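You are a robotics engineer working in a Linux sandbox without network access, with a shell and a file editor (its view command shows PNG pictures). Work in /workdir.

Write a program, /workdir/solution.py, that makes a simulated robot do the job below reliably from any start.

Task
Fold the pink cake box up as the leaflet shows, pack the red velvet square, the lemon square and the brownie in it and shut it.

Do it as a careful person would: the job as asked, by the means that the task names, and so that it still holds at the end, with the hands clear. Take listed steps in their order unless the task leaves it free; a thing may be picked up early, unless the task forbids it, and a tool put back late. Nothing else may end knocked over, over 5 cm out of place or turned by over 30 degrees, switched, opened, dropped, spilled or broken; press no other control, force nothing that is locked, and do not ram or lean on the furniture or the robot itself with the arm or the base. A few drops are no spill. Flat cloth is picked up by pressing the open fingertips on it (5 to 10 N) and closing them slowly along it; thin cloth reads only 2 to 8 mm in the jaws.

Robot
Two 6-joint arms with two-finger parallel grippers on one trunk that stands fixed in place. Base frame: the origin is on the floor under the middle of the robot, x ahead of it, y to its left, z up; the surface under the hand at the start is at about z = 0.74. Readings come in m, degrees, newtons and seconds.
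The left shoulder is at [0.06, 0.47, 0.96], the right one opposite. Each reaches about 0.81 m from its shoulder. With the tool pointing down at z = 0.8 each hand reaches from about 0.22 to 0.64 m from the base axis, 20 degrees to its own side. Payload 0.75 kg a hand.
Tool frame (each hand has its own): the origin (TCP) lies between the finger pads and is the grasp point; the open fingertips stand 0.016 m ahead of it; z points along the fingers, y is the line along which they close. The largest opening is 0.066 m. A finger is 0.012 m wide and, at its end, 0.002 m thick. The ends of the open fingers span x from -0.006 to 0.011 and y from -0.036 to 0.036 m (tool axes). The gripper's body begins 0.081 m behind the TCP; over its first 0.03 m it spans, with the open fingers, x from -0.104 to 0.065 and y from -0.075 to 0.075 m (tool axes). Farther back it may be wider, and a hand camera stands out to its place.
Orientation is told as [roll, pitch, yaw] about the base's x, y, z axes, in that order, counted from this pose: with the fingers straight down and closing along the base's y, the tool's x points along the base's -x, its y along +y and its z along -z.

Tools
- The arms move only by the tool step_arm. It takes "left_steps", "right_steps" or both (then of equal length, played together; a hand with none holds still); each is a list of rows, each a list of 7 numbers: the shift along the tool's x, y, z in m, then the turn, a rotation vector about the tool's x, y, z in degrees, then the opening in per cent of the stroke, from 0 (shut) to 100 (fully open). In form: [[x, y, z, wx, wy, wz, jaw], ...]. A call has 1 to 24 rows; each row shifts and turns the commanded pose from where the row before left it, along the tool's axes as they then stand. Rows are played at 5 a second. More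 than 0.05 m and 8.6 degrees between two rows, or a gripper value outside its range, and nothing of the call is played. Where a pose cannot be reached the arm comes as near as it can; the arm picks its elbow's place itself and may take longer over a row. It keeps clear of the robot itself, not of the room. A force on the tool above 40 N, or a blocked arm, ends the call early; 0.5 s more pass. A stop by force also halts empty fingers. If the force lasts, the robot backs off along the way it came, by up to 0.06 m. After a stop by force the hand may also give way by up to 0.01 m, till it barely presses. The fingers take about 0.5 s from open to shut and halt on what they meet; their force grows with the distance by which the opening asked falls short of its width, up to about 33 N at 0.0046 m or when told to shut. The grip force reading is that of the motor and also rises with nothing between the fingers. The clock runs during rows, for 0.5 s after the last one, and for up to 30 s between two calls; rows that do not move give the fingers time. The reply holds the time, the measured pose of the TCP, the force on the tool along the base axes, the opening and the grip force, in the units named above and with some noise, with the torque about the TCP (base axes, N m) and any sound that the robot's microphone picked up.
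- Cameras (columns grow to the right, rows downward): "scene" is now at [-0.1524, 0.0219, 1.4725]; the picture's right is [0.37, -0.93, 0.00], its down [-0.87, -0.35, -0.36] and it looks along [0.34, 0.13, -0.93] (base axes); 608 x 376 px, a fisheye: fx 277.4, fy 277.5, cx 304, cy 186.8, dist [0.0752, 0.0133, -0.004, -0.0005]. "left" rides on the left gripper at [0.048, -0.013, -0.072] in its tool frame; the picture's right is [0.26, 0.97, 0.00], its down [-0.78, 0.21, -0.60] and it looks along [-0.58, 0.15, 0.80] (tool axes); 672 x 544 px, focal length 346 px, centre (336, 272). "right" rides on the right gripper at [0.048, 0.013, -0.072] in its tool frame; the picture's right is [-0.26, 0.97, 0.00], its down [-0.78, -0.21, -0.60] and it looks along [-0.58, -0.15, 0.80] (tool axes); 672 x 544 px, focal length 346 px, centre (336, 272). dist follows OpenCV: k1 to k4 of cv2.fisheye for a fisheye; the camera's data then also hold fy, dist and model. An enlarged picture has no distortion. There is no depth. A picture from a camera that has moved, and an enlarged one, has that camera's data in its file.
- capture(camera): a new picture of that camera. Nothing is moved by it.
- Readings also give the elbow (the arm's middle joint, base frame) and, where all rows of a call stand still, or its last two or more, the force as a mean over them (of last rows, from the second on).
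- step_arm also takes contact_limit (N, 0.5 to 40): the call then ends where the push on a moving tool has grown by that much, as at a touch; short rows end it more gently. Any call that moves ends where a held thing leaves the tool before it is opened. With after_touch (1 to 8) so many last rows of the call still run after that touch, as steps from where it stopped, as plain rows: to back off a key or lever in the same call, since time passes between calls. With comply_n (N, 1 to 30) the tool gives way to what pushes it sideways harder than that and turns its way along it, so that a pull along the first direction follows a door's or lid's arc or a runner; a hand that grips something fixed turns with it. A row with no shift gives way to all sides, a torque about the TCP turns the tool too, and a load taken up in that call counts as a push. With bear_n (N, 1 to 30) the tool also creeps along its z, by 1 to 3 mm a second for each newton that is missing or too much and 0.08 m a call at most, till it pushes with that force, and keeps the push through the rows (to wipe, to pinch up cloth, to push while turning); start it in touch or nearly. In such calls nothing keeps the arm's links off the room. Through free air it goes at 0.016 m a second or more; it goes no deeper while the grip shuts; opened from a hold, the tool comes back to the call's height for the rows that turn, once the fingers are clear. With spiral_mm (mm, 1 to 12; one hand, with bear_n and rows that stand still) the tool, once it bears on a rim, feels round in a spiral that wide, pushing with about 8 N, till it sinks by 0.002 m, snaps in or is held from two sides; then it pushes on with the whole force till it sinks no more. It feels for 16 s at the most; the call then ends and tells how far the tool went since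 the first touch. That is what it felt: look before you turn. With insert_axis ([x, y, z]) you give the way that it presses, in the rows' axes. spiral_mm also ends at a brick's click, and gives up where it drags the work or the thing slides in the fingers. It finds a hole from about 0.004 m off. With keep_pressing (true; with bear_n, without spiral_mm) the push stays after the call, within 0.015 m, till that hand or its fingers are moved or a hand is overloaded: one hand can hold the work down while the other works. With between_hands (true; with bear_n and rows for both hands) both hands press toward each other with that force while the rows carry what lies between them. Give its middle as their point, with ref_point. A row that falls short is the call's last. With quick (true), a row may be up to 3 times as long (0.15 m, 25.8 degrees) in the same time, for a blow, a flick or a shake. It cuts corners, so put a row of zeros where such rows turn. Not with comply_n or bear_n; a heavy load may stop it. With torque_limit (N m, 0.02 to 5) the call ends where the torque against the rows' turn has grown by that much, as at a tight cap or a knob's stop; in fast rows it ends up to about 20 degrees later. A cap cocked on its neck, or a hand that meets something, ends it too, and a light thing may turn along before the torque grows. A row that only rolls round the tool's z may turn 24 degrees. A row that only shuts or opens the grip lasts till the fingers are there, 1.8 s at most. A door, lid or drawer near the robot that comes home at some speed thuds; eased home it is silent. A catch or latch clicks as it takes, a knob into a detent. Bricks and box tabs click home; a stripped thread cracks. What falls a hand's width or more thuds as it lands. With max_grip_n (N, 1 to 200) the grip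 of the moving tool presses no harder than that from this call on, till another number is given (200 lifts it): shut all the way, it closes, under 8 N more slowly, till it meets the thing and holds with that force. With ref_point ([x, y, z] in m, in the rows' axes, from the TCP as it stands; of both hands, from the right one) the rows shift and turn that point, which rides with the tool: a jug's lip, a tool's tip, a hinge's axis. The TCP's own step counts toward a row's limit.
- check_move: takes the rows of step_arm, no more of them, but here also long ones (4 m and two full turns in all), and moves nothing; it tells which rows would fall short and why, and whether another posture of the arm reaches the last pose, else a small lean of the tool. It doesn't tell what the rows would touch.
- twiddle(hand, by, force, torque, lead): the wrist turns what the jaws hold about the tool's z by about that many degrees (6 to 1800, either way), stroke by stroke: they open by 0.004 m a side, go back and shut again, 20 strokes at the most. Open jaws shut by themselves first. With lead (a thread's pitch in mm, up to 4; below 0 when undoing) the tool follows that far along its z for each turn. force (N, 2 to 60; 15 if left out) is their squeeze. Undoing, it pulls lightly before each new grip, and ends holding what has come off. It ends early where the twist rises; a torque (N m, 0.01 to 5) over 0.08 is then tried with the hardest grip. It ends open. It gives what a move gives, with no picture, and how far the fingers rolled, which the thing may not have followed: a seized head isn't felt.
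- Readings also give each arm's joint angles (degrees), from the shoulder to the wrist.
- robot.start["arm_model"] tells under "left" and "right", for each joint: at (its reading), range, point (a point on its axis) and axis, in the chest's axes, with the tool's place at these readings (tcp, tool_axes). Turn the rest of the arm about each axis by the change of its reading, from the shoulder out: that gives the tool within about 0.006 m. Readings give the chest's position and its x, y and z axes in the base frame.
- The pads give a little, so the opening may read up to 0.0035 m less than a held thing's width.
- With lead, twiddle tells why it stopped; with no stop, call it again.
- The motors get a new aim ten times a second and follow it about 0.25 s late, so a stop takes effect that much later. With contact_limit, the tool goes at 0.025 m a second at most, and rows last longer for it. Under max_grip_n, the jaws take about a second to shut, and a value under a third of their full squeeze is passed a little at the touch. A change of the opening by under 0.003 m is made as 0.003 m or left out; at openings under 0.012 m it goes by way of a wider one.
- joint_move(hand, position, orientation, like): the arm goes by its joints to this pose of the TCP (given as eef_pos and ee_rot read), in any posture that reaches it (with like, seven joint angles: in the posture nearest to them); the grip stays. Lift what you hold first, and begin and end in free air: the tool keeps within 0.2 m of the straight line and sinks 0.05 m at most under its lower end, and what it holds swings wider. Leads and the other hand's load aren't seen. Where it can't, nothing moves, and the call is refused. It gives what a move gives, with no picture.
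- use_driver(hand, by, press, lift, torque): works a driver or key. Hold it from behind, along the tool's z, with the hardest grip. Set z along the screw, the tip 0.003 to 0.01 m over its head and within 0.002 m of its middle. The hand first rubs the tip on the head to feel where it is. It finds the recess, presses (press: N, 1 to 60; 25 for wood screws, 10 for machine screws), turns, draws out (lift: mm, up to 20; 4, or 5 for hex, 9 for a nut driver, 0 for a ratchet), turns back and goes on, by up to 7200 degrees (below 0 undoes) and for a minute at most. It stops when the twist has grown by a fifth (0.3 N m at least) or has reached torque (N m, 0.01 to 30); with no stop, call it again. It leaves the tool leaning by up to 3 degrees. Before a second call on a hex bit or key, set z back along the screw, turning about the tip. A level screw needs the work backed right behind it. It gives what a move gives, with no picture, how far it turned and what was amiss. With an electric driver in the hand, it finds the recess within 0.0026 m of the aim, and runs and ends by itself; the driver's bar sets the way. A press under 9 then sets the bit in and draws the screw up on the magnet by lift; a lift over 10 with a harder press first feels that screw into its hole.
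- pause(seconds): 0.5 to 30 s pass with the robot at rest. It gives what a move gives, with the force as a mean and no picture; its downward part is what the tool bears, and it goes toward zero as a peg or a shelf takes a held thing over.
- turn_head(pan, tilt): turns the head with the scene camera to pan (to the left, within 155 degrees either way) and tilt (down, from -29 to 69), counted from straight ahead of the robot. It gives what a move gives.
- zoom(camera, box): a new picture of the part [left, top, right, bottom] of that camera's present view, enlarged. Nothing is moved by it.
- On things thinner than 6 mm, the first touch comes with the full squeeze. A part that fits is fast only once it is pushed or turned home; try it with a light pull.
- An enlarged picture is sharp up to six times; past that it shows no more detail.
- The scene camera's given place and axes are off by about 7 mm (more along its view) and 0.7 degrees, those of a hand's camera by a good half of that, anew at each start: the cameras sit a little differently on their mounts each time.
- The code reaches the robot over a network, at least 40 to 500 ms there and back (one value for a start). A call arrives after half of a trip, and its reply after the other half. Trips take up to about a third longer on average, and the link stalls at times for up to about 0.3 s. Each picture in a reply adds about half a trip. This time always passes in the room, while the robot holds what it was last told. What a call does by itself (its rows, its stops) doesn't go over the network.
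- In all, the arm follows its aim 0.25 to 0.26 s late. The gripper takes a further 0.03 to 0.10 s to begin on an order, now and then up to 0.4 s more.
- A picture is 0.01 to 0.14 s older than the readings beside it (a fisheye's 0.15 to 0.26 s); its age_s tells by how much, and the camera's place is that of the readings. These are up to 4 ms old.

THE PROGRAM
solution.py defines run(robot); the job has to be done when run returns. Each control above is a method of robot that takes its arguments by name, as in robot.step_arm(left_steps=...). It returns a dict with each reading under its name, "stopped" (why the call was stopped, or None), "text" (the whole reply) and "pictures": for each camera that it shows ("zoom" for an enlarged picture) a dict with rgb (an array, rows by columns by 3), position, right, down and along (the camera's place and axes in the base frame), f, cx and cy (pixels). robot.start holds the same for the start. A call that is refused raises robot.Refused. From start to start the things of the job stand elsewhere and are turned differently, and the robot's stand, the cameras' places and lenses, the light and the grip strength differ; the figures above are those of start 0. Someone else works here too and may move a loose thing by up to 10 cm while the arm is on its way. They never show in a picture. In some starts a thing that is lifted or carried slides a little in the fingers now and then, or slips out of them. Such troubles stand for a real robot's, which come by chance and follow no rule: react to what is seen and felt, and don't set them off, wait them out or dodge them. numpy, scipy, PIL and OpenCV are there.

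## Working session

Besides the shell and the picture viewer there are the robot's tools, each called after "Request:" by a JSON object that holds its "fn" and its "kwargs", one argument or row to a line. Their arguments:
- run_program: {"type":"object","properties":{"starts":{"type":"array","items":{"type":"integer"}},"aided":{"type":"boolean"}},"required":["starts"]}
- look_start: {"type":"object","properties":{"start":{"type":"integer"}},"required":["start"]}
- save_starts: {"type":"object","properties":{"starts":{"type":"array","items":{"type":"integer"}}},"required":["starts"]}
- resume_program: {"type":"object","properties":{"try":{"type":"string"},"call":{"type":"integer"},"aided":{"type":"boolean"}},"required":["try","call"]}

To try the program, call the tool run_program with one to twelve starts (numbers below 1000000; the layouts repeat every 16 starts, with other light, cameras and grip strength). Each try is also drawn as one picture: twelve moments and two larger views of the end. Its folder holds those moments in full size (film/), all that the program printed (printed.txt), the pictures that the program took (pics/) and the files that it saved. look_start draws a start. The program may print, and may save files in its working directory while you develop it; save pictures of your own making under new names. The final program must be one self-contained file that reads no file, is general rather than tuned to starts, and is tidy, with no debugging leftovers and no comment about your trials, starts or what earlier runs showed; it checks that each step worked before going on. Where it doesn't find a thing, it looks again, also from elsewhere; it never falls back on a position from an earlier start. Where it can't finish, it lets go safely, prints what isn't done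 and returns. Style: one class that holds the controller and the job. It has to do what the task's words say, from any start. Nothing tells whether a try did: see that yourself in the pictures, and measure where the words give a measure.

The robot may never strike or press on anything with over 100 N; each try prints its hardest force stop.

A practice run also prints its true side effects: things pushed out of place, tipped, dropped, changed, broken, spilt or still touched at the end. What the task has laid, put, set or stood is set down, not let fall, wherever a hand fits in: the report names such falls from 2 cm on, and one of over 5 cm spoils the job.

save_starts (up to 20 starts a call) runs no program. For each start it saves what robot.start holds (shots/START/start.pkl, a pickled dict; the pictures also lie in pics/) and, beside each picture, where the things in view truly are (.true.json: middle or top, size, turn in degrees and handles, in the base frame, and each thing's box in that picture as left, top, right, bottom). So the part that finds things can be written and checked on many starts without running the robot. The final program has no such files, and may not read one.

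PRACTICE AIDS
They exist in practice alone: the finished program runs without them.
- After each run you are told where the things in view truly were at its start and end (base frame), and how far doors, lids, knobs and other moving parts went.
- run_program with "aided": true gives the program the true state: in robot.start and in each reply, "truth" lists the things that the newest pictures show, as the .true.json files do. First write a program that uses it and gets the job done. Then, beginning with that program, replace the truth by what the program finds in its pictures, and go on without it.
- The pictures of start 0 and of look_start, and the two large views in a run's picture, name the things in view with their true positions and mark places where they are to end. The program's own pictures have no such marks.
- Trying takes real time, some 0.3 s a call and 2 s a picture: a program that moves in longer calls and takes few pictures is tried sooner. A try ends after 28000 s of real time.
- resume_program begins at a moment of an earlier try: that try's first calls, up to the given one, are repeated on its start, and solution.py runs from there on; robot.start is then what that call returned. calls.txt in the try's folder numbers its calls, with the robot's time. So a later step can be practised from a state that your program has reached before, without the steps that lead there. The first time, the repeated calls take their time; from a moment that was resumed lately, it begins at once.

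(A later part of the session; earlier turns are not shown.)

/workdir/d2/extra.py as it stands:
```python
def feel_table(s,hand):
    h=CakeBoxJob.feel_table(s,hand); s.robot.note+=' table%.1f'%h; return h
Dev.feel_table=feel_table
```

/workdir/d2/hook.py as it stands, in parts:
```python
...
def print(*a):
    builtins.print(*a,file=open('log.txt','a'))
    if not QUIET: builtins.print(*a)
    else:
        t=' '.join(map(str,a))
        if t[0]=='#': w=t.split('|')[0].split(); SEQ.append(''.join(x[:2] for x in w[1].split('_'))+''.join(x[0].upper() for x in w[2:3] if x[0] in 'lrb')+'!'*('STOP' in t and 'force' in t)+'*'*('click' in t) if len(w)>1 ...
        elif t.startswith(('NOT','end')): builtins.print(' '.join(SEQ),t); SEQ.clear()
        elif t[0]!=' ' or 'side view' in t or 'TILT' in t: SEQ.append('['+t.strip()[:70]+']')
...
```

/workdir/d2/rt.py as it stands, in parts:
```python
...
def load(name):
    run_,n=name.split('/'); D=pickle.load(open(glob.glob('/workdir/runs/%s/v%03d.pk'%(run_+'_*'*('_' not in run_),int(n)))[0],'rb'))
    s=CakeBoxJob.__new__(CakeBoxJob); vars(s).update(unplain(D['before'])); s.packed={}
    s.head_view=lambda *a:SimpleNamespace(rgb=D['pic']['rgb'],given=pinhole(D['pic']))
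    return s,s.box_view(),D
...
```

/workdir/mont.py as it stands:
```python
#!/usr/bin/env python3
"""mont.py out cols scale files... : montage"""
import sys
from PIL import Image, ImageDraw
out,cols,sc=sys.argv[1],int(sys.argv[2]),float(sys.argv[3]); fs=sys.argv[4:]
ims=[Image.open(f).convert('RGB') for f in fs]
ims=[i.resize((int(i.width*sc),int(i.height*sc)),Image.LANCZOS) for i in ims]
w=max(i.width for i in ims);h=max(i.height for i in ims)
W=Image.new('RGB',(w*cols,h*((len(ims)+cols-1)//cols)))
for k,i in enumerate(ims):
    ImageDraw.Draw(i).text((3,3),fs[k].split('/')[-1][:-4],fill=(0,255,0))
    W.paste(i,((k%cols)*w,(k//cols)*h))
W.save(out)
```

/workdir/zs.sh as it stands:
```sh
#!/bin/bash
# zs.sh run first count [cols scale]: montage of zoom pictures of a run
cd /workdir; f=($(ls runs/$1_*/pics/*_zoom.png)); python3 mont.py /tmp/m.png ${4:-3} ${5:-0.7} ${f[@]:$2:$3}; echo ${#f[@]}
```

```bash
cd /workdir && cat src/p5_cakes.py; cat b.sh; cat d2/hook.py 2>/dev/null || ls d2
```

```text
    # ------------------------------------------------------------------ seeing the cakes

    def table_view(self):
        """The head camera's picture of the whole table, and its camera."""
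        view = self.head_view(np.array([.42, 0, TABLE]), 150, 90)
        return self.head_camera(view), blur(view.rgb, 1)

    def box_place(self, u, v):
        """The pose of something that stands square in the box."""
        origin, axes = self.box_frame()
        return np.r_[(origin + axes @ [u, v, 0] / 1000)[:2], self.box[2]]

    def in_box(self, pose):
        """Where a square stands in the box frame, and by how many degrees it is turned from square."""
        origin, axes = self.box_frame()
        u, v = (pose - origin)[:2] @ axes[:2, :2] * 1000
        return u, v, (np.degrees(pose[2] - self.box[2]) + 45) % 90 - 45

    def floor_under(self, pose):
        """The height of what a cake stands on: the card or the table."""
        panel = panel_at(np.array(self.in_box(pose)))
        return CARD * (panel == 0 or panel > 0 and not self.locked)

    def spot_cakes(self, cam, rgb):
        """Note the poses of those cakes that a picture shows."""
        radius = np.hypot(*np.mgrid[-56:57:4, -56:57:4])
        core, ring = radius < 20, (radius > 42) & (radius < 55)
        for name, cake in CAKES.items():
            cells = table_grid(4, cake.height)
            alike = likeness(sample(rgb, project(cam, cells)), table_colour(cam, rgb) * cake.colour, cake.spread)
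            _, score, _, (col, row) = cv2.minMaxLoc(cv2.filter2D(alike, -1, core / core.sum() - 2 * ring / ring.sum()))
            guess = cells[row, col] * [1, 1, 0]
            if score > .36 and np.linalg.norm((self.cakes.get(name, guess) - guess)[:2]) < .13:
                pose = fit_cake(cake, cam, rgb, guess, self.floor_under(guess))
                if pose is not None:
                    self.cakes[name] = pose

    def find_cakes(self):
        """Look for the cakes whose place isn't known: with the head, then from above each side of the table."""
        if len(self.cakes) < len(CAKES):
            self.spot_cakes(*self.table_view())
        for hand in BOTH:
            for u in (-20, 130):
                if len(self.cakes) < len(CAKES):
                    self.fly(hand, Way(np.array([u, 300., 170]), leaning(-10, 0, x=-U), STROKE), 170, WORK_PLACE)
                    view = self.hand_view(hand)
                    self.spot_cakes(self.hand_camera(view), blur(view.rgb, 1))
                    self.spot_cakes(*self.table_view())
                    self.rest(hand)
        for name in CAKES:
            if name not in self.cakes:
                raise Trouble(f'the {name} was not found')

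    def leeway(self, cells):
        """For cells 4 mm apart: the distance (mm) from where the card or a hand comes low during the folding."""
        u, v = np.moveaxis((cells - WORK_PLACE)[..., :2] * 1000, -1, 0)
        swept = (np.abs(u - 20) < 110) & (np.abs(v) < 290) | (np.abs(u - 140) < 35) & (v < 0) & (v > -262)
        for share in np.linspace(0, 1, 5):
            origin, axes = self.box_frame(self.box + share * (WORK_PLACE - self.box))
            swept |= panel_at((cells - origin) @ axes * 1000) >= 0
        return 4 * cv2.distanceTransform(np.uint8(~swept), cv2.DIST_L2, 5)

    def cake_in_the_way(self):
        cells = table_grid(4)
        leeway = self.leeway(cells)
        for name, pose in self.cakes.items():
            if leeway.flat[np.linalg.norm((cells - pose)[..., :2], axis=-1).argmin()] < 40:
                return name

    def free_spot(self, hand, name):
        """The nearest place on the bare table where a cake is out of the way and can be taken again."""
        cam, rgb = self.table_view()
        cells = table_grid(4)
        bare = likeness(sample(rgb, project(cam, cells)), table_colour(cam, rgb), (.3, .08, .07)) > .12
        for other, pose in self.cakes.items():
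            for z in (0, CAKES[other].height):
                at_z = cells + (cam.p - cells) * z / 1000 / (cam.p[2] - TABLE)
                bare |= np.linalg.norm((at_z - pose)[..., :2], axis=-1) < .038
        allowed = (4 * cv2.distanceTransform(np.uint8(bare), cv2.DIST_L2, 5) > 34) & (self.leeway(cells) > 45)
        allowed &= (np.abs(SIDE[hand] * cells[..., 1] - .29) < .09) & (np.abs(cells[..., 0] - .48) < .15)
        for other, pose in self.cakes.items():
            allowed &= (np.abs(cells - pose)[..., :2] > (.062, .084)).any(-1) | (other == name)
        if not allowed.any():
            raise Trouble(f'there is no free place for the {name}')
        spots = cells[allowed][:, :2]
        return np.r_[spots[np.linalg.norm(spots - self.cakes[name][:2], axis=1).argmin()], SIDE[hand] * .1]

    # ------------------------------------------------------------------ handling the cakes

    @staticmethod
    def cake_way(name, z, jaw):
        """The waypoint, in a cake's own frame, that holds it z mm above the table."""
        return Way(UP * (CAKES[name].height - 14 + z), leaning(-12, 0, x=U), jaw)

    def go_over(self, hand, name, stops, jaw=0., step=12, hold=1):
        """Take the hand through stops, each of them a pose of the cake and its height above the table."""
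        ways = [self.to_base(hand, self.cake_way(name, z, jaw), pose) for pose, z in stops]
        self.play({hand: self.line(hand, ways, step, 5)}, hold)

    def best_grip(self, hand, name, pose):
        """The cake's pose, turned by so many quarters that the gripper has room and the wrist turns little."""
        origin, axes = self.box_frame()
        R, t = map(np.array, zip(*panel_poses(self.angle).values()))
        card = np.einsum('nij,nj->ni', R[CUTS.panel], CUTS.p) + t[CUTS.panel]
        things = np.vstack([PLATFORM_EDGE, origin + card[card[:, 2] > 8] @ axes.T / 1000] + [
            cake_outline(place, CAKES[other].height) for other, place in self.cakes.items()])
        x, y, yaw = pose
        grips = []
        for twist in SIDE[hand] * yaw % (np.pi / 2) + np.pi / 2 * np.arange(-1, 3):
            pose = np.array([x, y, SIDE[hand] * twist])
            low, high = (self.to_base(hand, self.cake_way(name, z, 0), pose) for z in (0, 85))
            try:
                roll = self.posture(hand, high.p, high.R)[5]
            except Trouble:
                continue
            if abs(roll - twist + 2.5) < 1:
                points = ((things - low.p) @ low.R * 1000)[:, None]
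                room = np.linalg.norm(points - np.clip(points, GRIPPER[:, 0], GRIPPER[:, 1]), axis=-1).min()
                grips.append((min(room, 20) - 3 * abs(twist), *pose))
        if not grips:
            raise Trouble(f'the {name} is out of reach')
        return np.array(max(grips)[1:])

    def pick_cake(self, hand, name):
        """Hover over a cake until the hand's camera shows it between the fingers, and grip it lightly."""
        pose, jaw = self.best_grip(hand, name, self.cakes.pop(name)), 60
        floor = self.floor_under(pose)
        self.fly(hand, self.cake_way(name, floor + 28, jaw), 110, pose)
        for _ in range(4):
            self.settle(hand)
            view = self.hand_view(hand)
            before, pose = pose, fit_cake(CAKES[name], self.hand_camera(view), blur(view.rgb, 1), pose, floor)
            if pose is None:
                break
            self.go_over(hand, name, [(pose, floor + 28), (pose, floor + 20)], jaw)
            if (np.abs(pose - before) < (.006, .006, .1)).all():
                self.settle(hand)
                self.go_over(hand, name, [(pose, floor)], jaw, 5)
                self.settle(hand, rounds=2)
                self.set_jaws(hand, 0, 9, max_grip_n=3.5)
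                if abs(self.opening(hand) - 44) < 6:
                    return pose
                break
        raise Trouble(f'the {name} was not between the fingers')

    def carry_cake(self, hand, name, legs, floor):
        """Carry the held cake along the legs, checking that it is still there, and set it down at their end."""
        pose = legs[-1][-1][0]
        self.carrying = True
        try:
            for stops in legs:
                self.go_over(hand, name, stops)
                self.settle(hand, rounds=2)
                if self.opening(hand) < 38:
                    raise Trouble(f'the {name} slipped out')
            self.go_over(hand, name, [(pose, floor)], step=3, hold=2)
        finally:
            self.carrying = False
        self.set_jaws(hand, 52, 4)
        self.cakes[name] = pose

    def hand_for(self, name):
        return 'left' if self.in_box(self.cakes[name])[1] + 54 * CAKES[name].slot > 0 else 'right'

    def park_cake(self, name):
        """Set a cake aside."""
        hand = self.hand_for(name)
        spot = self.free_spot(hand, name)
        pose = self.pick_cake(hand, name)
        self.carry_cake(hand, name, [[(pose, 38), ((pose + spot) / 2, 38), (spot, 38)], [(spot, 8)]], 0)
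        self.go_over(hand, name, [(spot, 30)], 52, 6)

    def way_in(self, v):
        """Stops that lead down into the box in front of the overhanging flap."""
        return [(self.box_place(u, v), z) for u, z in ((-10, 85), (-9, 45), (4, 10))]

    def outer_cakes(self):
        """How far to the left the left and the right cake stand in the box."""
        return [self.in_box(self.cakes[name])[1] for name, cake in CAKES.items() if cake.slot]

    def pack_cake(self, name):
        """Put a cake in its slot; the outer slots are as far out as the fingers have room."""
        hand = self.hand_for(name)
        slot = CAKES[name].slot
        stops = self.way_in(47 * slot if slot else np.mean(self.outer_cakes()))
        pose = self.pick_cake(hand, name)
        beside = self.box_place(-10, self.in_box(pose)[1])
        self.carry_cake(hand, name, [[(pose, 85), ((pose + beside) / 2, 85), (beside, 85), stops[0]], stops[1:]], CARD)
        self.go_over(hand, name, [(stops[2][0], 22)] + stops[1::-1], 52, 6)

    def spread_cakes(self):
        """Open the jaws between the outer cakes, to make room for the middle one."""
        stops, name = self.way_in(0), 'lemon square'
        self.fly('right', self.cake_way(name, 85, 0), 100, stops[0][0])
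        self.settle('right')
        self.go_over('right', name, stops[1:] + [(stops[2][0], CARD)], step=8)
        self.settle('right')
        here = self.aim('right')
        self.go('right', [here._replace(jaw=jaw) for jaw in (20, *range(28, 59, 5), 58, 58, 58, 45, 30)],
                hold=1, max_grip_n=200)
        self.go_over('right', name, stops[1::-1], 30)

#!/bin/bash
# b.sh 'python lines of run(robot)': dev build; no argument: clean build
cd /workdir; cat src/p*.py > clean.py; python3 -m py_compile clean.py || exit 1
if [ -z "$1" ]; then cp clean.py solution.py; else (cat clean.py d2/hook.py; [ -f d2/extra.py ] && cat d2/extra.py; echo "def run(robot):"; echo "$1" | sed 's/^/    /') > solution.py; python3 -m py_compile solution.py; fi

# ======================================================================= dev hook
import pickle, time, glob, os
np.set_printoptions(precision=1,suppress=True,linewidth=200)
MOCK=False; LAG=[]
def short(n):
    w=n.replace('pink cake box','').split()
    if not w: return 'base'
    if w[0] in BOTH: return w[0]+' '+{'front':'front ear','back':'back ear','lid':'wing','outer':'outer','wall':'top','inner':'inner'}[w[1]]
    return {'tuck':'flap'}.get(w[0],w[0])
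def abbr(n): return n.replace('left ','L').replace('right ','R').replace('front ear','fe').replace('back ear','be').replace('outer','o').replace('inner','i').replace('top','t').replace('wing','w').replace('front','F').replace('back','B').replace('flap','fl')
def parts(truth): return {short(t['name']):t for t in truth or [] if t['name'].startswith('pink') and 'inside' not in t['name']}
def true_angles(T):
    A={n:t['now'] for n,t in T.items() if 'now' in t}
    if 'base' not in T: return A
    y=np.radians(T['base']['yaw']+90)
    def el(k,sg):
        X=[np.array(T[g+k]['axis'])*m*sg for g,m in(('left ',1),('right ',-1)) if g+k in T]
        if X: x=np.mean(X,0); return (np.degrees(np.arctan2(x[2],sg*(x[0]*np.cos(y)+x[1]*np.sin(y))))+60)%360-60
    for n,a in(('back',el('back ear',1)),('front',el('front ear',-1))):
        if n not in A and a is not None: A[n]=a
    a=el('wing',1)
    if 'lid' not in A and a is not None and 'back' in A: A['lid']=a-A['back']
    return A
def true_box(T):
    A=panel_poses(true_angles(T)); M=[[0,0]]; X=[T['base']['centre'][:2]]
    for n,t in T.items():
        par=PANELS[n].parent
        if 'pivot' in t and (par=='base' or n.endswith('ear')):
            p=PANELS[n].pivot.copy()
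            if n.endswith('ear'): p[0]=73.25*np.sign(PANELS[n].shape[0][0])
            M.append((A[par][0]@p+A[par][1])[:2]/1000); X.append(t['pivot'][:2])
    M=np.array(M)@[1,1j]; X=np.array(X)@[1,1j]; a=np.angle(((X-X.mean())*(M-M.mean()).conj()).sum()) if len(M)>2 else np.radians(T['base']['yaw']+90); c=X.mean()-M.mean()*np.exp(1j*a)
    return np.array([c.real,c.imag,a])
class Spy:
    def __init__(c,r,n=0): c.r=r; c.n=n; c.start=r.start; c.Refused=r.Refused; c.truth=r.start.get('truth'); c.log=[]; c.note=''
    def __getattr__(c,k):
        def f(**kw):
            c.n+=1; r=getattr(c.r,k)(**kw)
            if r.get('pictures'): c.truth=r.get('truth'); c.pic=list(r['pictures'].values())[0]
            if r.get('heard'): c.note+=' <%s>'%r['heard'][:20]
            if r.get('stopped'): c.note+=' STOP#%d(%s)'%(c.n,'lost' if 'left the tool' in r['stopped'] else 'force '+r['stopped'][:90])
            if k=='step_arm': c.log.append((c.n,{x:r[x] for x in r if x.endswith(('force','opening','eef_pos'))}))
            return r
        return f
class Dev(CakeBoxJob):
    off=None; prev={}; tag=''; shown=False; tries=0
    def play(s,paths,hold=0,**kw):
        super().play(paths,hold,**kw)
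        if MOCK or s.reply['stopped']: return
        for h in paths:
            a=s.arm[h]; q=a.q+(a.lead[1]*(1+a.sense)+a.lead[-1]*(1-a.sense))/2-s.sag(h,a.q); fr=sys._getframe(1).f_code.co_name
            if not a.load.any() and (fr in('fly','settle','survey')): LAG.append((h,fr,q,s.joints(h),a.q,a.sense.copy(),s.nominal(h,s.joints(h)),s.reply[h+'_ft_force']))
    def keep(s,name,**kw): pickle.dump(dict(pic=s.robot.pic,truth=s.robot.truth,**kw),open('%s%03d.pk'%(name,s.robot.n),'wb'))
    def state(s): return {k:v for k,v in vars(s).items() if k not in('robot','reply') and not callable(v)}
    def mark(s):
        if not MOCK: pickle.dump(plain(dict(s.state(),calls=s.robot.n)),open('s%03d.pkl'%s.robot.n,'wb'))
    def track(s,view):
        t=time.process_time(); before=plain(dict(box=s.box,angle=s.angle,expected=s.expected,head=s.head,locked=s.locked)); x,m=super().track(view); s.keep('v',before=before,tag=s.tag)
        A=dict(zip(HINGES,x[3:])); T=parts(s.robot.truth); TA=true_angles(T); pose='%d,%d,%.0f'%(*((x[:2]-WORK_PLACE[:2])*1e3).round(),np.degrees(x[2]))
        if 'base' in T:
            d=x[:3]-true_box(T)
            if s.off is None: s.off=d; pose+=' off%s'%(d*[1e3,1e3,57.3])
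            e=(d-s.off)*[1e3,1e3,57.3]
            if np.abs(e*[1,1,3]).max()>2: pose+=' ERR%s'%e
            if T['base']['tilt']>1: pose+=' TILT%d'%T['base']['tilt']
        show=[n for n in HINGES if n in s.expected and abs(A[n]-s.angle[n])>2 or abs(TA.get(n,A[n])-s.prev.get(n,0))>5]
        print('#%d'%s.robot.n,s.tag+s.robot.note,'|',' '.join('%s%d'%(abbr(n),round(A[n]))+('' if n not in TA and not T else '?' if n not in TA else '(%d)'%round(TA[n]) if abs(TA[n]-A[n])>3 else '') for n in show),'|',pose,'m%.0f'%(m*1e3) if m>.004 else '')
        if 'cake' in s.tag and 'base' in T:
            b=true_box(T); out=[]
            for t in s.robot.truth:
                if t['name'] in CAKES and (t['name'][0]==s.tag[-1] or s.tag[0]=='s' or t['name'][0]=='r'==s.tag[-1]):
                    z=(complex(*t['centre'][:2])-complex(*b[:2]))*np.exp(-1j*b[2])*1e3; mine=s.cakes.get(t['name']); keep=s.box; s.box=x[:3]
                    out.append('%s %d,%d,%d'%(t['name'][:3],round(z.real),round(z.imag),(t['yaw']-np.degrees(b[2])+45)%90-45)+(' TILT%d'%t['tilt'] if t['tilt']>2 else '')+(' (%.0f,%.0f,%.0f)'%s.in_box(mine) if mine is not None else ' (?)')); s.box=keep
            print('    ',' | '.join(out))
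        s.prev=dict(s.prev,**{n:TA.get(n,A[n]) for n in show}); s.robot.note=''; return x,m
    def spot_cakes(s,cam,rgb):
        super().spot_cakes(cam,rgb)
        if sys._getframe(1).f_code.co_name!='view_with_cakes': s.keep('c',cam=plain(cam))
    def hand_view(s,hand):
        v=super().hand_view(hand)
        if sys._getframe(1).f_code.co_name in('pick_cake','side_view'): s.keep('h',cam=plain(s.hand_camera(v)),tag=s.tag)
        return v
    def measure_lid(s,view):
        super().measure_lid(view); print('     side view: lid %.0f flap %.0f'%(s.angle['lid'],s.angle['flap']),'(%s)'%true_angles(parts(s.robot.truth)).get('lid'))
    def attempt(s,action,*a):
        s.tag=action.__name__+''.join(' '+str(x)[0] for x in a); s.tries+=1
        if s.tries>getattr(s,'limit',99): raise Trouble('dev limit')
        super().attempt(action,*a); s.mark()
    def peek(s,tag='',at=(0,0,40),half=64):
        if MOCK: return
        o,R=s.box_frame(); s.head_view(o+R@np.array(at)/1000,half); T=parts(s.robot.truth); TA=true_angles(T); P=getattr(s,'pk',s.prev)
        s.pk=dict(P,**{n:a for n,a in TA.items() if abs(a-P.get(n,0))>1.5}); pose=''
        if 'base' in T: pose='d%d,%d,%d t%d'%(*((true_box(T)+s.off-s.box)*[1e3,1e3,57.3]).round(),T['base']['tilt'])
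        print('  ',tag,s.robot.note,'|',*['%s%d'%(abbr(n),round(a)) for n,a in TA.items() if abs(a-P.get(n,0))>1.5],'|',pose,*[h[0]+'%d,%d,%d'%tuple((s.to_box(h,s.joints(h)).p-s.aim(h).p).round())+' F%d,%d,%d'%tuple(s.reply[h+'_ft_force'])+' o%.0f'%s.opening(h) for h in BOTH if s.aim(h).p[1]<330]); s.robot.note=''
    def watch(s,name,pieces=1,**view):
        """peek after every go() of that primitive"""
        f=getattr(s,name); plain_go=s.go
        def go(hands,ways,*a,**kw):
            n=1 if callable(ways) or len(ways)<5 else min(pieces,len(ways))
            for k in range(n):
                plain_go(hands,ways if n==1 else ways[len(ways)*k//n:len(ways)*(k+1)//n],*a,**kw); s.peek('L%d.%d'%(sys._getframe(1).f_lineno,k),**view)
        def g(*a):
            s.go=go
            try: return f(*a)
            finally: del s.go
        g.__name__=name; setattr(s,name,g)
import sys,builtins
SEQ=[]; QUIET=False
def print(*a):
    builtins.print(*a,file=open('log.txt','a'))
    if not QUIET: builtins.print(*a)
    else:
        t=' '.join(map(str,a))
        if t[0]=='#': w=t.split('|')[0].split(); SEQ.append(''.join(x[:2] for x in w[1].split('_'))+''.join(x[0].upper() for x in w[2:3] if x[0] in 'lrb')+'!'*('STOP' in t and 'force' in t)+'*'*('click' in t) if len(w)>1 else 'b')
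        elif t.startswith(('NOT','end')): builtins.print(' '.join(SEQ),t); SEQ.clear()
        elif t[0]!=' ' or 'side view' in t or 'TILT' in t: SEQ.append('['+t.strip()[:70]+']')
def plain(x):
    if isinstance(x,Camera): return ('CAM',*x)
    if isinstance(x,SimpleNamespace): return SimpleNamespace(**plain(vars(x)))
    if isinstance(x,dict): return {k:plain(v) for k,v in x.items()}
    if type(x) in(tuple,list): return type(x)(plain(v) for v in x)
    return x
def unplain(x):
    if type(x)==tuple and len(x)==5 and isinstance(x[0],str) and x[0]=='CAM': return Camera(*x[1:])
    if isinstance(x,SimpleNamespace): return SimpleNamespace(**unplain(vars(x)))
    if isinstance(x,dict): return {k:unplain(v) for k,v in x.items()}
    if type(x) in(tuple,list): return type(x)(unplain(v) for v in x)
    return x
def begin(robot,resume=None):
    s=Dev(Spy(robot))
    if resume:
        run_,n=resume.split('/'); S=unplain(pickle.load(open(glob.glob('/workdir/runs/%s/s%03d.pkl'%(run_+'_*'*('_' not in run_),int(n)))[0],'rb'))); s.robot.n=S.pop('calls'); S.pop('limit',0); vars(s).update(S); s.tries=0
    return s
def play(s,first=None,last=None):
    steps=s.steps(); names=[f.__name__ for f in steps]; t=time.time()
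    try:
        for f in steps[names.index(first) if first else 0:names.index(last)+1 if last else None]: f(); s.mark()
    except Trouble as e: print('NOT DONE:',e,s.robot.note)
    finally: print('end #%d sim %ds real %ds cpu %ds'%(s.robot.n,s.reply['time'],time.time()-t,time.process_time())); pickle.dump(s.robot.log,open('log.pk','wb')); pickle.dump(LAG,open('lag.pk','wb'))
```

```bash
cd /workdir && for s in 1 3 7 9 11 13 15; do echo == $s; grep -n -A40 "tuck_wings" runs/099_start$s/log.txt | cut -c1-220 | head -24; done
```

```text
== 1
40:#574 tuck_wings | B93? lid-1? Lw103? Lt92? Rfe82(89) Rw102 Rt92(81) | -9,-12,3 ERR[2.  0.  0.2] 
41-#587 shut_lid STOP#578(lost) STOP#581(lost) | lid73? fl95? Lbe93? Rbe97? Ri88(98) | -10,-13,3 
42-     side view: lid 90 flap 88 (91.5)
43-#597 press_lid | lid78? fl88? Rbe101(89) | -11,-13,3 
44-     side view: lid 90 flap 88 (91.5)
45-end #600 sim 1429s real 1423s cpu 49s
== 3
43:#605 tuck_wings | F81? B92? lid-42? fl67? Lfe76? Lw68? Lt90? Li106? Rfe92? Rw45(50) Rt92(81) | -7,3,-2 ERR[2.2 2.2 1. ] m18
44:#620 tuck_wings | F72? lid-45? Lw61? Lt91(83) Rw49 Rt91? | -7,1,-2 m12
45:#635 tuck_wings | F65? fl74? Lt91? Rt91(81) | -22,-31,-6 ERR[2.  0.3 0.7] m42
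46:#636 tuck_wings | F81? B83? lid-33? fl91? | -18,-30,-7 ERR[ 5.3  1.2 -0.4] m64
47:#651 tuck_wings | F49(91) B96(68) lid-35(1) Rw56(50) | -43,-72,1 ERR[25.   0.4 -1. ] m65
48:#652 tuck_wings | lid-33(1) Rw59(50) | -41,-72,2 ERR[27.1  0.4  0.3] m60
49:#663 tuck_wings | lid-17(11) fl100? Lfe83? Lbe97? Lw91? Lo98? Li96? Rw100 | -34,-73,3 ERR[36.8  3.8  0.3] m8
50-#674 shut_lid STOP#668(lost) | B108(91) lid71(92) fl95? Lw96? Rbe90 | -31,-75,3 ERR[18.4  4.4  0.5] m15
51-     side view: lid 86 flap 94 (91.5)
52-#684 press_lid | lid64(92) Lbe108? | -42,-76,3 ERR[7.2 3.7 0.2] m12
53-     side view: lid 86 flap 85 (91.5)
54-end #687 sim 1484s real 1529s cpu 66s
== 7
36:#487 tuck_wings STOP#479(lost) | B95? lid-4? Lw80? Rfe82(89) Rw103 | -16,-39,8 
37:#502 tuck_wings | lid0? | -21,-21,7 
38:#517 tuck_wings | lid-3? Ri89? | -26,-10,6 
39:#532 tuck_wings | B96(90) lid-1(7) Li105? Rfe82? | -30,6,5 
40:#543 tuck_wings | B97? lid-5? Lw101 | -28,4,4 ERR[ 2.4 -0.5  0.3] 
41-#554 shut_lid STOP#547(lost) | B93 lid79(68) fl83? | -34,4,6 ERR[ 2.5  0.7 -0. ] 
42-     side view: lid 72 flap 98 (68.7)
43-#564 press_lid | lid92? fl98? Li108(95) | -35,4,6 
44-     side view: lid 90 flap 88 (91.5)
45-end #567 sim 1240s real 1287s cpu 48s
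== 9
43:#567 tuck_wings | B97? lid-6? Lw99? Lt96? Rw102 | -13,-34,4 
44-#580 shut_lid STOP#571(lost) STOP#574(lost) | B93 lid87? fl95? | -18,-33,5 
45-     side view: lid 90 flap 90 (91.5)
46-#590 press_lid |  | -18,-32,5 
47-     side view: lid 89 flap 90 (91.5)
48-end #593 sim 1219s real 1272s cpu 45s
== 11
38:#555 tuck_wings | F78? B97? lid-35? fl108? Lw102? Rfe87? Rw101 Rt98(85) | -33,-19,0 m8
39-#564 shut_lid | F72? lid23? fl95? Lbe95? Rfe92? Ri90? | -41,-17,-0 m18
40-     side view: lid 90 flap 88 (91.5)
41-#574 press_lid | lid85? fl88? Li95? Rfe98? Rbe94? | -42,-19,-0 m15
42-     side view: lid 90 flap 89 (91.5)
43-end #577 sim 1271s real 1290s cpu 46s
== 13
46:#585 tuck_wings | B98? lid-7? Lw99? Lt92? Rfe78(89) Rw103 Ri94(99) | -3,-29,7 
47-#596 shut_lid STOP#589(lost) | lid23? fl95? | -5,-28,7 ERR[ 0.8  2.6 -0.1] 
48-     side view: lid 89 flap 88 (91.5)
49-#606 press_lid | B92? lid81? fl88? Rbe90? | -5,-29,7 ERR[ 0.5  2.1 -0. ] 
50-     side view: lid 89 flap 88 (91.5)
51-end #609 sim 1315s real 1370s cpu 52s
== 15
37:#477 tuck_wings | B97? lid-4? Lw102? Lt92? Rfe81(89) Rw103 Ri88(96) | -9,-29,4 ERR[3.7 2.6 0.3] 
38-#488 shut_lid STOP#481(lost) | B93 lid89? fl85? | -11,-27,4 ERR[3.2 2.1 0.4] 
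39-     side view: lid 90 flap 88 (91.5)
40-#498 press_lid | lid77? | -12,-26,4 ERR[2.4 2.7 0.3] 
41-     side view: lid 90 flap 89 (91.5)
42-end #501 sim 1219s real 1286s cpu 46s
```

```bash
cd /workdir && sed -n 24,37p runs/099_start7/log.txt | cut -c1-200; sed -n 34,44p runs/099_start3/log.txt | cut -c1-200; ls runs/099_start7 | head -80 | tr '\n' ' '; ./b.sh "s=begin(robot,'099_start7/474'); s.limit=1; s.watch('tuck_wings',3,at=(40,0,70),half=64); play(s,'shut')"
```

```text
#356 stand_front | F91? Lfe82? Rfe80? Rbe88? | -9,1,1 
#368 fold_flap | fl66? Lbe86? Li100? | -15,1,-1 
#381 shift_box |  | -1,-1,0 
#395 fold_wings | B72? lid-7? fl55? Lw56 Rbe93? Rw51 | -6,1,-3 
#422 pack_cake l |  | -5,2,-3 
     lem 4,47,0 (3,47,7)
#443 pack_cake b |  | -5,2,-3 
     bro 6,-47,0 (5,-46,-6)
#452 spread_cakes |  | -5,3,-4 
     red -44,327,-32 (-45,325,-30) | lem 6,57,-5 (5,57,-11) | bro 8,-63,6 (8,-62,12)
#474 pack_cake r |  | -5,2,-3 
     red 1,-4,0 (-2,-5,0)
#487 tuck_wings STOP#479(lost) | B95? lid-4? Lw80? Rfe82(89) Rw103 | -16,-39,8 
#502 tuck_wings | lid0? | -21,-21,7 
#505 fold_wings | B73? fl55? Lw52 Rw50 | -12,0,0 
#529 pack_cake l | Lt90(83) Ri101? | -12,0,0 
     lem 2,48,0 (1,48,1)
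#553 pack_cake b | Lt90? Rfe84? | -12,0,0 
     bro 3,-49,0 (3,-49,4)
#563 spread_cakes |  | -12,1,0 
     red 243,235,6 (243,233,6) | lem 5,57,-6 (3,56,-0) | bro 5,-64,5 (4,-63,8)
#590 pack_cake r | Lt90(83) | -11,1,-0 
     red 3,-4,0 (1,-6,0)
#605 tuck_wings | F81? B92? lid-42? fl67? Lfe76? Lw68? Lt90? Li106? Rfe92? Rw45(50) Rt92(81) | -7,3,-2 ERR[2.2 2.2 1. ] m18
#620 tuck_wings | F72? lid-45? Lw61? Lt91(83) Rw49 Rt91? | -7,1,-2 m12
c043.pk calls.txt film film.png h048.pk h067.pk h402.pk h428.pk h456.pk h556.pk h566.pk lag.pk log.pk log.txt pics printed.txt s042.pkl s063.pkl s081.pkl s089.pkl s111.pkl s122.pkl s130.pkl s145.pkl s156.pkl s171.pkl s193.pkl s201.pkl s217.pkl s232.pkl s246.pkl s266.pkl s283.pkl s298.pkl s316.pkl s332.pkl s345.pkl s356.pkl s368.pkl s381.pkl s395.pkl s422.pkl s443.pkl s452.pkl s474.pkl s487.pkl s502.pkl s517.pkl s532.pkl s543.pkl s557.pkl s567.pkl solution.py v042.pk v063.pk v081.pk v089.pk v111.pk v122.pk v130.pk v145.pk v156.pk v171.pk v193.pk v201.pk v217.pk v232.pk v246.pk v266.pk v283.pk v298.pk v316.pk v332.pk v345.pk v356.pk v368.pk v381.pk v395.pk v422.pk v443.pk 
```

Request:
{"fn": "resume_program", "kwargs": {
  "try": "099_start7",
  "call": 474,
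  "aided": true
}}

```text
start 7: the program ran to its end; ended at 1058 s after 19 calls; force stops 0; side effects: none; picture: runs/100_start7/film.png
truly, at the start (base frame, m): pink cake box middle [0.347, -0.011, 0.741], turned -82.0 degrees; red velvet square middle [0.338, 0.334, 0.755], turned 145.0 degrees; pink cake box inside top [0.351, -0.011, 0.743], turned -82.0 degrees; lemon square middle [0.418, 0.264, 0.754], turned 124.0 degrees; brownie middle [0.433, -0.307, 0.752], turned -84.0 degrees; pink cake box front wall middle [0.275, -0.021, 0.741], turned to -0.0 degrees (shut 90.0, open 0.0); pink cake box right front ear middle [0.294, -0.144, 0.741], turned to -0.0 degrees (shut 90.0, open 0.0); pink cake box right outer wall middle [0.367, -0.147, 0.741], turned to -0.0 degrees (shut 90.0, open 0.0); pink cake box right wall top middle [0.371, -0.179, 0.741], turned to -0.0 degrees (shut 90.0, open 0.0); pink cake box back wall middle [0.42, -0.001, 0.741], turned to -0.0 degrees (shut 90.0, open 0.0); pink cake box right back ear middle [0.436, -0.124, 0.741], turned to 0.0 degrees (shut 90.0, open 0.0); pink cake box left front ear middle [0.259, 0.101, 0.741], turned to -0.0 degrees (shut 90.0, open 0.0); pink cake box right inner wall middle [0.376, -0.211, 0.741], turned to 0.0 degrees (shut 90.0, open 0.0); pink cake box left outer wall middle [0.328, 0.125, 0.741], turned to -0.0 degrees (shut 90.0, open 0.0); pink cake box left back ear middle [0.401, 0.121, 0.741], turned to 0.0 degrees (shut 90.0, open 0.0); pink cake box lid middle [0.491, 0.009, 0.741], turned to -0.0 degrees (shut 90.0, open 0.0)
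truly, at the end (base frame, m): pink cake box middle [0.36, -0.029, 0.741], turned -87.0 degrees; red velvet square middle [0.361, -0.034, 0.758], turned 93.0 degrees; pink cake box inside top [0.364, -0.029, 0.743], turned -87.0 degrees; lemon square middle [0.362, 0.028, 0.757], turned 89.0 degrees; brownie middle [0.371, -0.091, 0.755], turned -81.0 degrees; butter cube middle [0.315, -0.433, 0.757], turned -85.0 degrees; butter plate middle [0.315, -0.46, 0.744], turned -90.0 degrees; butter cube middle [0.315, -0.487, 0.757], turned -94.0 degrees; creaming paddle middle [0.445, -0.46, 0.786], turned 0.0 degrees; push pop lid middle [0.43, 0.473, 0.754], turned -90.0 degrees; pink cake box right wall top middle [0.365, -0.134, 0.8], turned to 85.2 degrees (shut 90.0, open 0.0); pink cake box right lid wing middle [0.385, -0.12, 0.839], turned to 103.2 degrees (shut 90.0, open 0.0); push pop lid middle [0.52, 0.473, 0.754], turned -90.0 degrees; swirl-topped sponge middle [0.437, 0.572, 0.766], turned -90.0 degrees; pink cake box right outer wall middle [0.365, -0.138, 0.771], turned to 89.5 degrees (shut 90.0, open 0.0); pink cake box right front ear middle [0.34, -0.135, 0.769], turned to 89.3 degrees (shut 90.0, open 0.0)
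truly, parts that move: pink cake box front wall turns from 90 (shut) to 0 (open) degrees: -0 at the start, -0 to 122.7 on the way, 90.6 at the end; pink cake box right front ear turns from 90 (shut) to 0 (open) degrees: -0 at the start, -0 to 128.6 on the way, 89.3 at the end; pink cake box right outer wall turns from 90 (shut) to 0 (open) degrees: -0 at the start, -0.1 to 90.6 on the way, 89.5 at the end; pink cake box right wall top turns from 90 (shut) to 0 (open) degrees: -0 at the start, -1.4 to 104.9 on the way, 85.2 at the end; pink cake box back wall turns from 90 (shut) to 0 (open) degrees: -0 at the start, -0 to 94.4 on the way, 87.8 at the end; pink cake box right back ear turns from 90 (shut) to 0 (open) degrees: 0 at the start, -25.2 to 132.4 on the way, 89.3 at the end; pink cake box left front ear turns from 90 (shut) to 0 (open) degrees: -0 at the start, -0 to 141.6 on the way, 89.3 at the end; pink cake box right inner wall turns from 90 (shut) to 0 (open) degrees: 0 at the start, 0 to 113.6 on the way, 94 at the end
   L1276.0  | Lw59 Lbe89 Rbe89 Lt85 Li95 Lfe89 B66 lid1 | d-1,0,0 t0 l-2,-1,2 F-11,4,5 o39 r0,2,-1 F-10,-5,5 o36
   L1278.0  STOP#480(lost) | Rw163 Lw126 lid-2 fl53 | d-10,-31,2 t0 l0,0,0 F-3,1,0 o16 r0,0,0 F1,-2,0 o16
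   L625.0  | Rw172 Lw154 | d-12,-31,2 t1 l0,0,0 F-4,1,0 o7 r0,0,0 F1,0,0 o8
   L1282.0  | Lw171 lid16 B88 F101 | d-16,-31,3 t10 l-8,2,-10 F-10,5,15 o2 r-4,0,0 F-5,0,15 o8
   L1285.0  | Lw98 Rw103 lid6 B89 | d-7,-33,6 t0 l0,2,-4 F10,-5,-9 o66 r-1,-2,-2 F9,6,-10 o66
   L1286.0  | Rfe89 F91 | d-7,-33,6 t0 l0,1,-4 F10,-4,-10 o66 r1,-1,-1 F8,4,-10 o66
#493 tuck_wings | B98? Lw101? Rfe82(89) Rw104 | -10,-31,2 
NOT DONE: dev limit 
end #493 sim 1058s real 55s cpu 3s
```

```bash
cd /workdir && ./b.sh "s=begin(robot,'099_start3/590'); print({k:round(v) for k,v in s.angle.items()}); s.limit=1; s.watch('tuck_wings',3,at=(40,0,70),half=64); play(s,'shut')"
```

```text
(no output)
```

Request:
{"fn": "resume_program", "kwargs": {
  "try": "099_start3",
  "call": 590,
  "aided": true
}}

```text
start 3: the program ran to its end; ended at 1289 s after 21 calls; force stops 0; side effects: none; picture: runs/101_start3/film.png
truly, at the start (base frame, m): pink cake box middle [0.35, -0.027, 0.741], turned -76.0 degrees; red velvet square middle [0.345, 0.232, 0.755], turned 17.0 degrees; pink cake box inside top [0.354, -0.026, 0.743], turned -76.0 degrees; lemon square middle [0.465, 0.226, 0.754], turned -23.0 degrees; brownie middle [0.602, -0.301, 0.752], turned 108.0 degrees; pink cake box left back ear middle [0.39, 0.11, 0.741], turned to 0.0 degrees (shut 90.0, open 0.0); pink cake box left wall top middle [0.31, 0.138, 0.741], turned to -0.0 degrees (shut 90.0, open 0.0); pink cake box left lid wing middle [0.462, 0.121, 0.741], turned to 0.0 degrees (shut 90.0, open 0.0); pink cake box left inner wall middle [0.302, 0.168, 0.741], turned to -0.0 degrees (shut 90.0, open 0.0); pink cake box left outer wall middle [0.317, 0.106, 0.741], turned to -0.0 degrees (shut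 90.0, open 0.0); pink cake box right front ear middle [0.31, -0.165, 0.741], turned to -0.0 degrees (shut 90.0, open 0.0); pink cake box right outer wall middle [0.383, -0.161, 0.741], turned to 0.0 degrees (shut 90.0, open 0.0); pink cake box right wall top middle [0.391, -0.192, 0.741], turned to -0.0 degrees (shut 90.0, open 0.0); pink cake box front wall middle [0.279, -0.045, 0.741], turned to 0.0 degrees (shut 90.0, open 0.0); pink cake box right inner wall middle [0.398, -0.223, 0.741], turned to -0.0 degrees (shut 90.0, open 0.0); pink cake box right back ear middle [0.449, -0.131, 0.741], turned to 0.0 degrees (shut 90.0, open 0.0)
truly, at the end (base frame, m): pink cake box middle [0.36, -0.002, 0.741], turned -94.0 degrees; red velvet square middle [0.362, -0.006, 0.758], turned -4.0 degrees; pink cake box inside top [0.364, -0.002, 0.743], turned -94.0 degrees; lemon square middle [0.367, 0.055, 0.757], turned -9.0 degrees; brownie middle [0.36, -0.066, 0.755], turned 91.0 degrees; push pop lid middle [0.43, 0.373, 0.754], turned -90.0 degrees; swirl-topped sponge middle [0.437, 0.472, 0.766], turned -90.0 degrees; butter cube middle [0.315, -0.533, 0.757], turned -85.0 degrees; push pop lid middle [0.52, 0.373, 0.754], turned -90.0 degrees; flat-topped sponge middle [0.437, 0.548, 0.761], turned -90.0 degrees; butter plate middle [0.315, -0.56, 0.744], turned -90.0 degrees; flat-topped sponge middle [0.513, 0.472, 0.761], turned -90.0 degrees; sponge board middle [0.475, 0.51, 0.744], turned -90.0 degrees; creaming paddle middle [0.445, -0.56, 0.786], turned 0.0 degrees; butter cube middle [0.315, -0.587, 0.757], turned -94.0 degrees; pink cake box right lid wing middle [0.42, -0.116, 0.84], turned to 49.9 degrees (shut 90.0, open 0.0)
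truly, parts that move: pink cake box left back ear turns from 90 (shut) to 0 (open) degrees: 0 at the start, -23.4 to 138.3 on the way, 89.2 at the end; pink cake box left wall top turns from 90 (shut) to 0 (open) degrees: -0 at the start, -1.6 to 106.2 on the way, 82.6 at the end; pink cake box left lid wing turns from 90 (shut) to 0 (open) degrees: 0 at the start, -1.6 to 108.8 on the way, 54.5 at the end; pink cake box left inner wall turns from 90 (shut) to 0 (open) degrees: -0 at the start, -0 to 112.9 on the way, 96.6 at the end; pink cake box left outer wall turns from 90 (shut) to 0 (open) degrees: -0 at the start, -0.1 to 90.6 on the way, 89.5 at the end; pink cake box right front ear turns from 90 (shut) to 0 (open) degrees: -0 at the start, -0 to 128.6 on the way, 89.3 at the end; pink cake box right outer wall turns from 90 (shut) to 0 (open) degrees: 0 at the start, -0.1 to 90.6 on the way, 89.6 at the end; pink cake box right wall top turns from 90 (shut) to 0 (open) degrees: -0 at the start, -1.5 to 105.5 on the way, 81.3 at the end
{'front': 90, 'back': 75, 'lid': -10, 'flap': 55, 'left front ear': 82, 'left back ear': 87, 'left wing': 53, 'left outer': 90, 'left top': 90, 'left inner': 104, 'right front ear': 84, 'right back ear': 87, 'right wing': 50, 'right outer': 90, 'right top': 91, 'right inner': 101}
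   L1276.0  | Lbe89 Li97 Lfe89 lid0 Rt81 fl52 B68 | d-1,-1,0 t0 l2,11,-2 F-5,3,4 o36 r-39,107,23 F-2,0,6 o36
   L1278.0  | Lw70 | d-1,0,0 t0 l-7,49,0 F-4,4,3 o43 r-23,170,23 F-7,-4,-2 o43
   L625.0  | Lw55 | d-1,-1,0 t0 l-6,48,1 F-7,2,5 o0 r-22,171,23 F1,0,-3 o0
   L1282.0  | Rbe89 | d-3,-1,1 t0 l-18,59,-16 F-8,1,6 o0 r-5,127,44 F2,2,5 o0
   L1285.0  | | d4,-2,-3 t0 l-9,51,2 F8,-3,-9 o66 r28,137,62 F-1,0,-7 o66
   L1286.0  | Ri98 | d4,-2,-3 t0 l-5,56,1 F7,-2,-10 o66 r-30,84,97 F9,7,0 o66
#611 tuck_wings | F78? B91? lid-42? fl67? Lfe76? Lw67? Lt91? Li105? Rfe93? Rw46(50) | -6,2,-2 ERR[1.8 2.1 1.8] m16
NOT DONE: dev limit 
end #611 sim 1288s real 27s cpu 2s
```

```bash
cd /workdir && tail -22 runs/101_start3/calls.txt | cut -c1-260; python3 - <<'E'
import pickle
for n,r in pickle.load(open('runs/101_start3/log.pk','rb')): print(n,{k:v for k,v in r.items() if 'eef' in k})
E
./zs.sh 101_start3 0 6 3 0.6
```

```text
590 1256.5 s zoom
591 1261.2 s step_arm
592 1262.1 s step_arm
593 1263.1 s step_arm
594 1263.3 s zoom
595 1264.3 s step_arm
596 1265.4 s step_arm
597 1266.8 s step_arm
598 1267.0 s zoom
599 1268.9 s step_arm
600 1269.1 s zoom
601 1272.4 s step_arm
602 1272.6 s zoom
603 1275.0 s step_arm
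604 1275.2 s zoom
605 1277.1 s step_arm
606 1277.2 s zoom
607 1283.0 s step_arm
608 1285.1 s step_arm
609 1286.2 s joint_move
610 1288.2 s joint_move
611 1288.4 s zoom
591 {'left_eef_pos': [0.4419, 0.1651, 0.8499], 'right_eef_pos': [0.3919, -0.2603, 0.8853]}
592 {'left_eef_pos': [0.442, 0.165, 0.8499], 'right_eef_pos': [0.392, -0.2599, 0.8834]}
593 {'left_eef_pos': [0.4421, 0.1579, 0.8472], 'right_eef_pos': [0.3929, -0.2581, 0.8829]}
595 {'left_eef_pos': [0.4432, 0.1551, 0.8494], 'right_eef_pos': [0.3931, -0.258, 0.8795]}
596 {'left_eef_pos': [0.4398, 0.1521, 0.8465], 'right_eef_pos': [0.3941, -0.2593, 0.8819]}
597 {'left_eef_pos': [0.435, 0.1354, 0.8475], 'right_eef_pos': [0.4105, -0.2603, 0.8803]}
599 {'left_eef_pos': [0.4361, 0.1346, 0.8485], 'right_eef_pos': [0.4115, -0.2609, 0.8806]}
601 {'left_eef_pos': [0.3922, 0.1436, 0.8345], 'right_eef_pos': [0.3979, -0.2127, 0.9045]}
603 {'left_eef_pos': [0.3796, 0.1425, 0.8502], 'right_eef_pos': [0.4068, -0.2312, 0.9208]}
605 {'left_eef_pos': [0.3829, 0.2146, 0.8491], 'right_eef_pos': [0.3475, -0.2449, 0.9524]}
607 {'left_eef_pos': [0.3285, 0.426, 0.918], 'right_eef_pos': [0.2398, -0.2682, 1.0827]}
608 {'left_eef_pos': [0.3282, 0.426, 0.9179], 'right_eef_pos': [0.2018, -0.2892, 1.1112]}
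0ls: cannot access 'runs/101_start3_*/pics/*_zoom.png': No such file or directory
Traceback (most recent call last):
  File "/workdir/mont.py", line 8, in <module>
    w=max(i.width for i in ims);h=max(i.height for i in ims)
ValueError: max() iterable argument is empty
```

View /tmp/m.png

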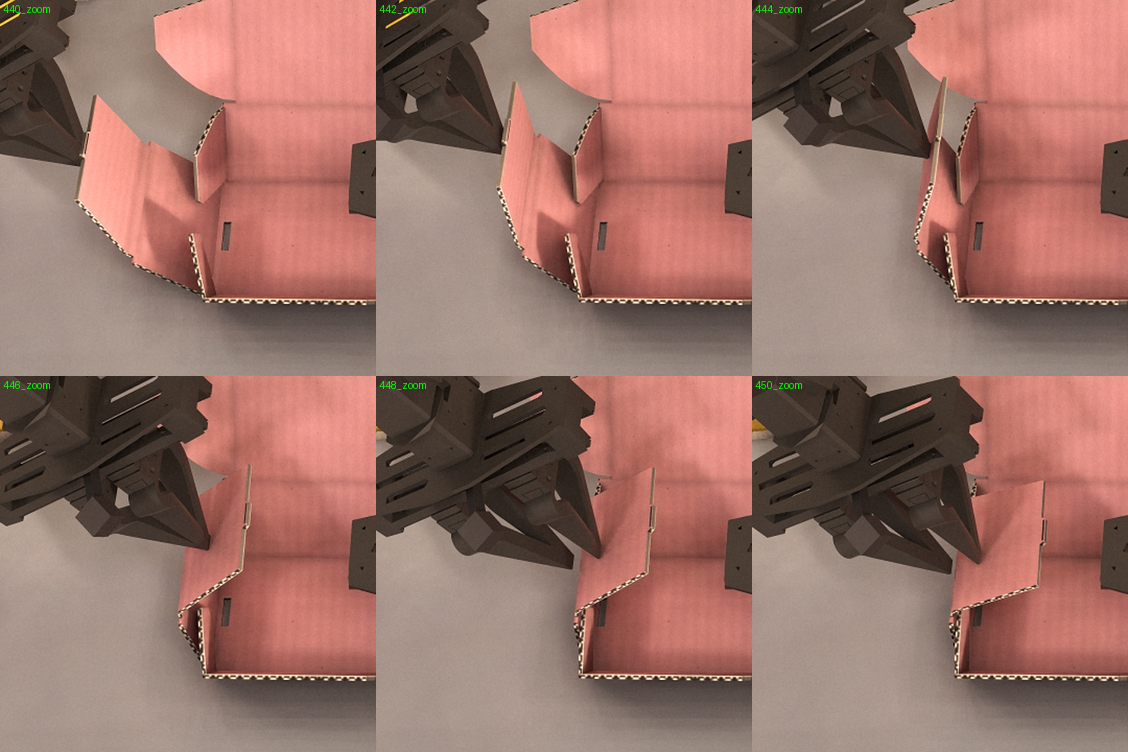

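```bash
cd /workdir && ./zs.sh 101 0 6 3 0.6; ls runs/101_start3/film runs/101_start3/pics
```

```text
8
runs/101_start3/film:
00_0s.png
01_37s.png
02_89s.png
03_136s.png
04_194s.png
05_306s.png
06_427s.png
07_658s.png
08_774s.png
09_908s.png
10_1123s.png
11_1289s.png

runs/101_start3/pics:
651_zoom.json
651_zoom.png
655_zoom.json
655_zoom.png
659_zoom.json
659_zoom.png
661_zoom.json
661_zoom.png
663_zoom.json
663_zoom.png
665_zoom.json
665_zoom.png
667_zoom.json
667_zoom.png
672_zoom.json
672_zoom.png
```

View /workdir/runs/101_start3/film.png

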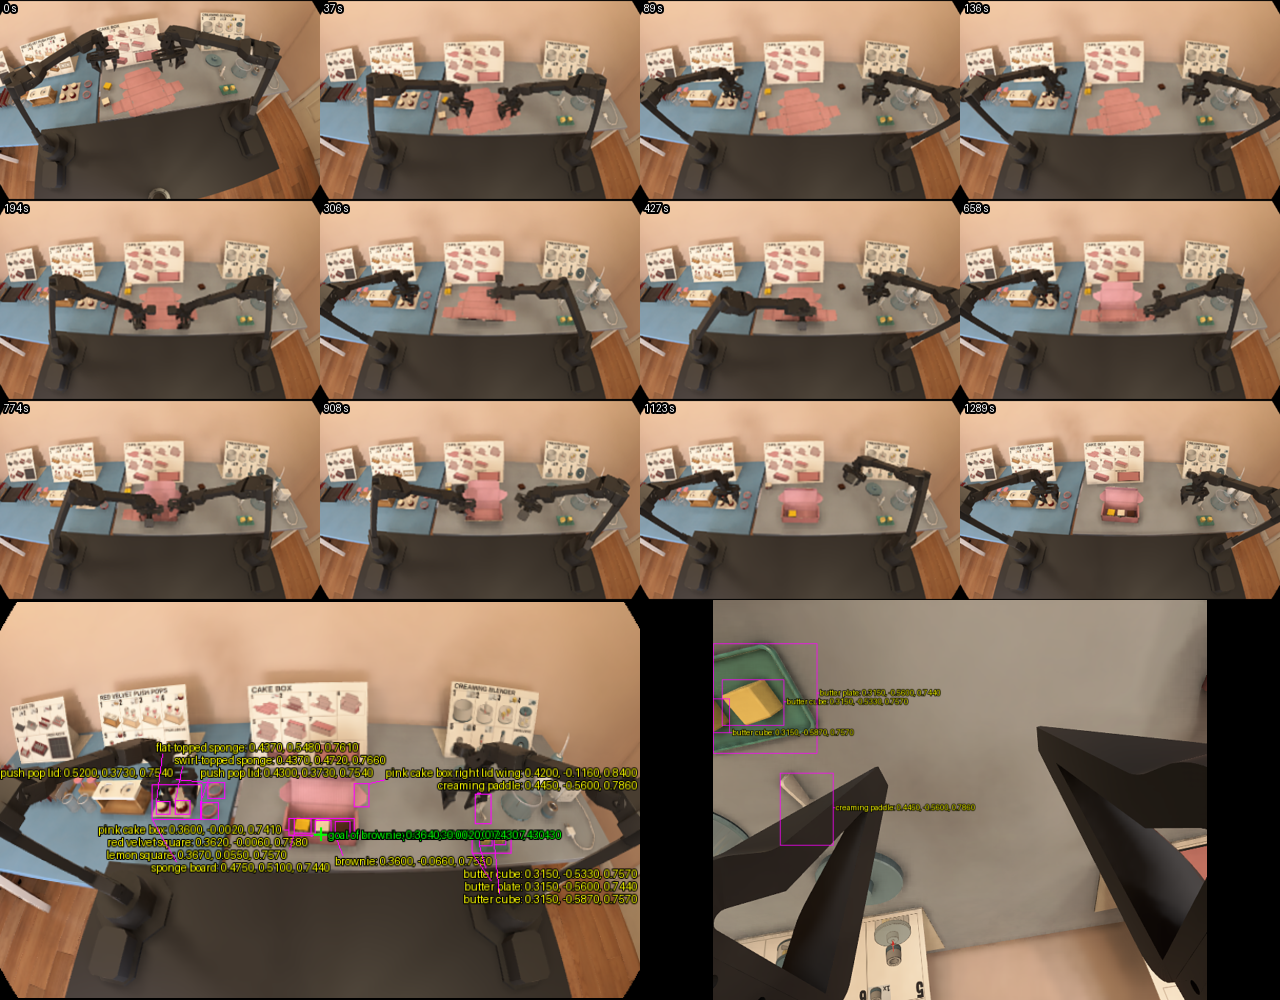

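```bash
cd /workdir && ./b.sh "s=begin(robot,'099_start3/590')
P=s.play
def pl(paths,*a,**k):
    for h in paths: print(h,'start',np.degrees(s.joints(h)).round()); print(np.degrees([p[0] for p in paths[h]]).round().astype(int).tolist())
    P(paths,*a,**k); print(s.reply['text']); raise SystemExit
s.play=pl
try: s.tuck_wings()
except SystemExit: pass"
```

```text
(no output)
```

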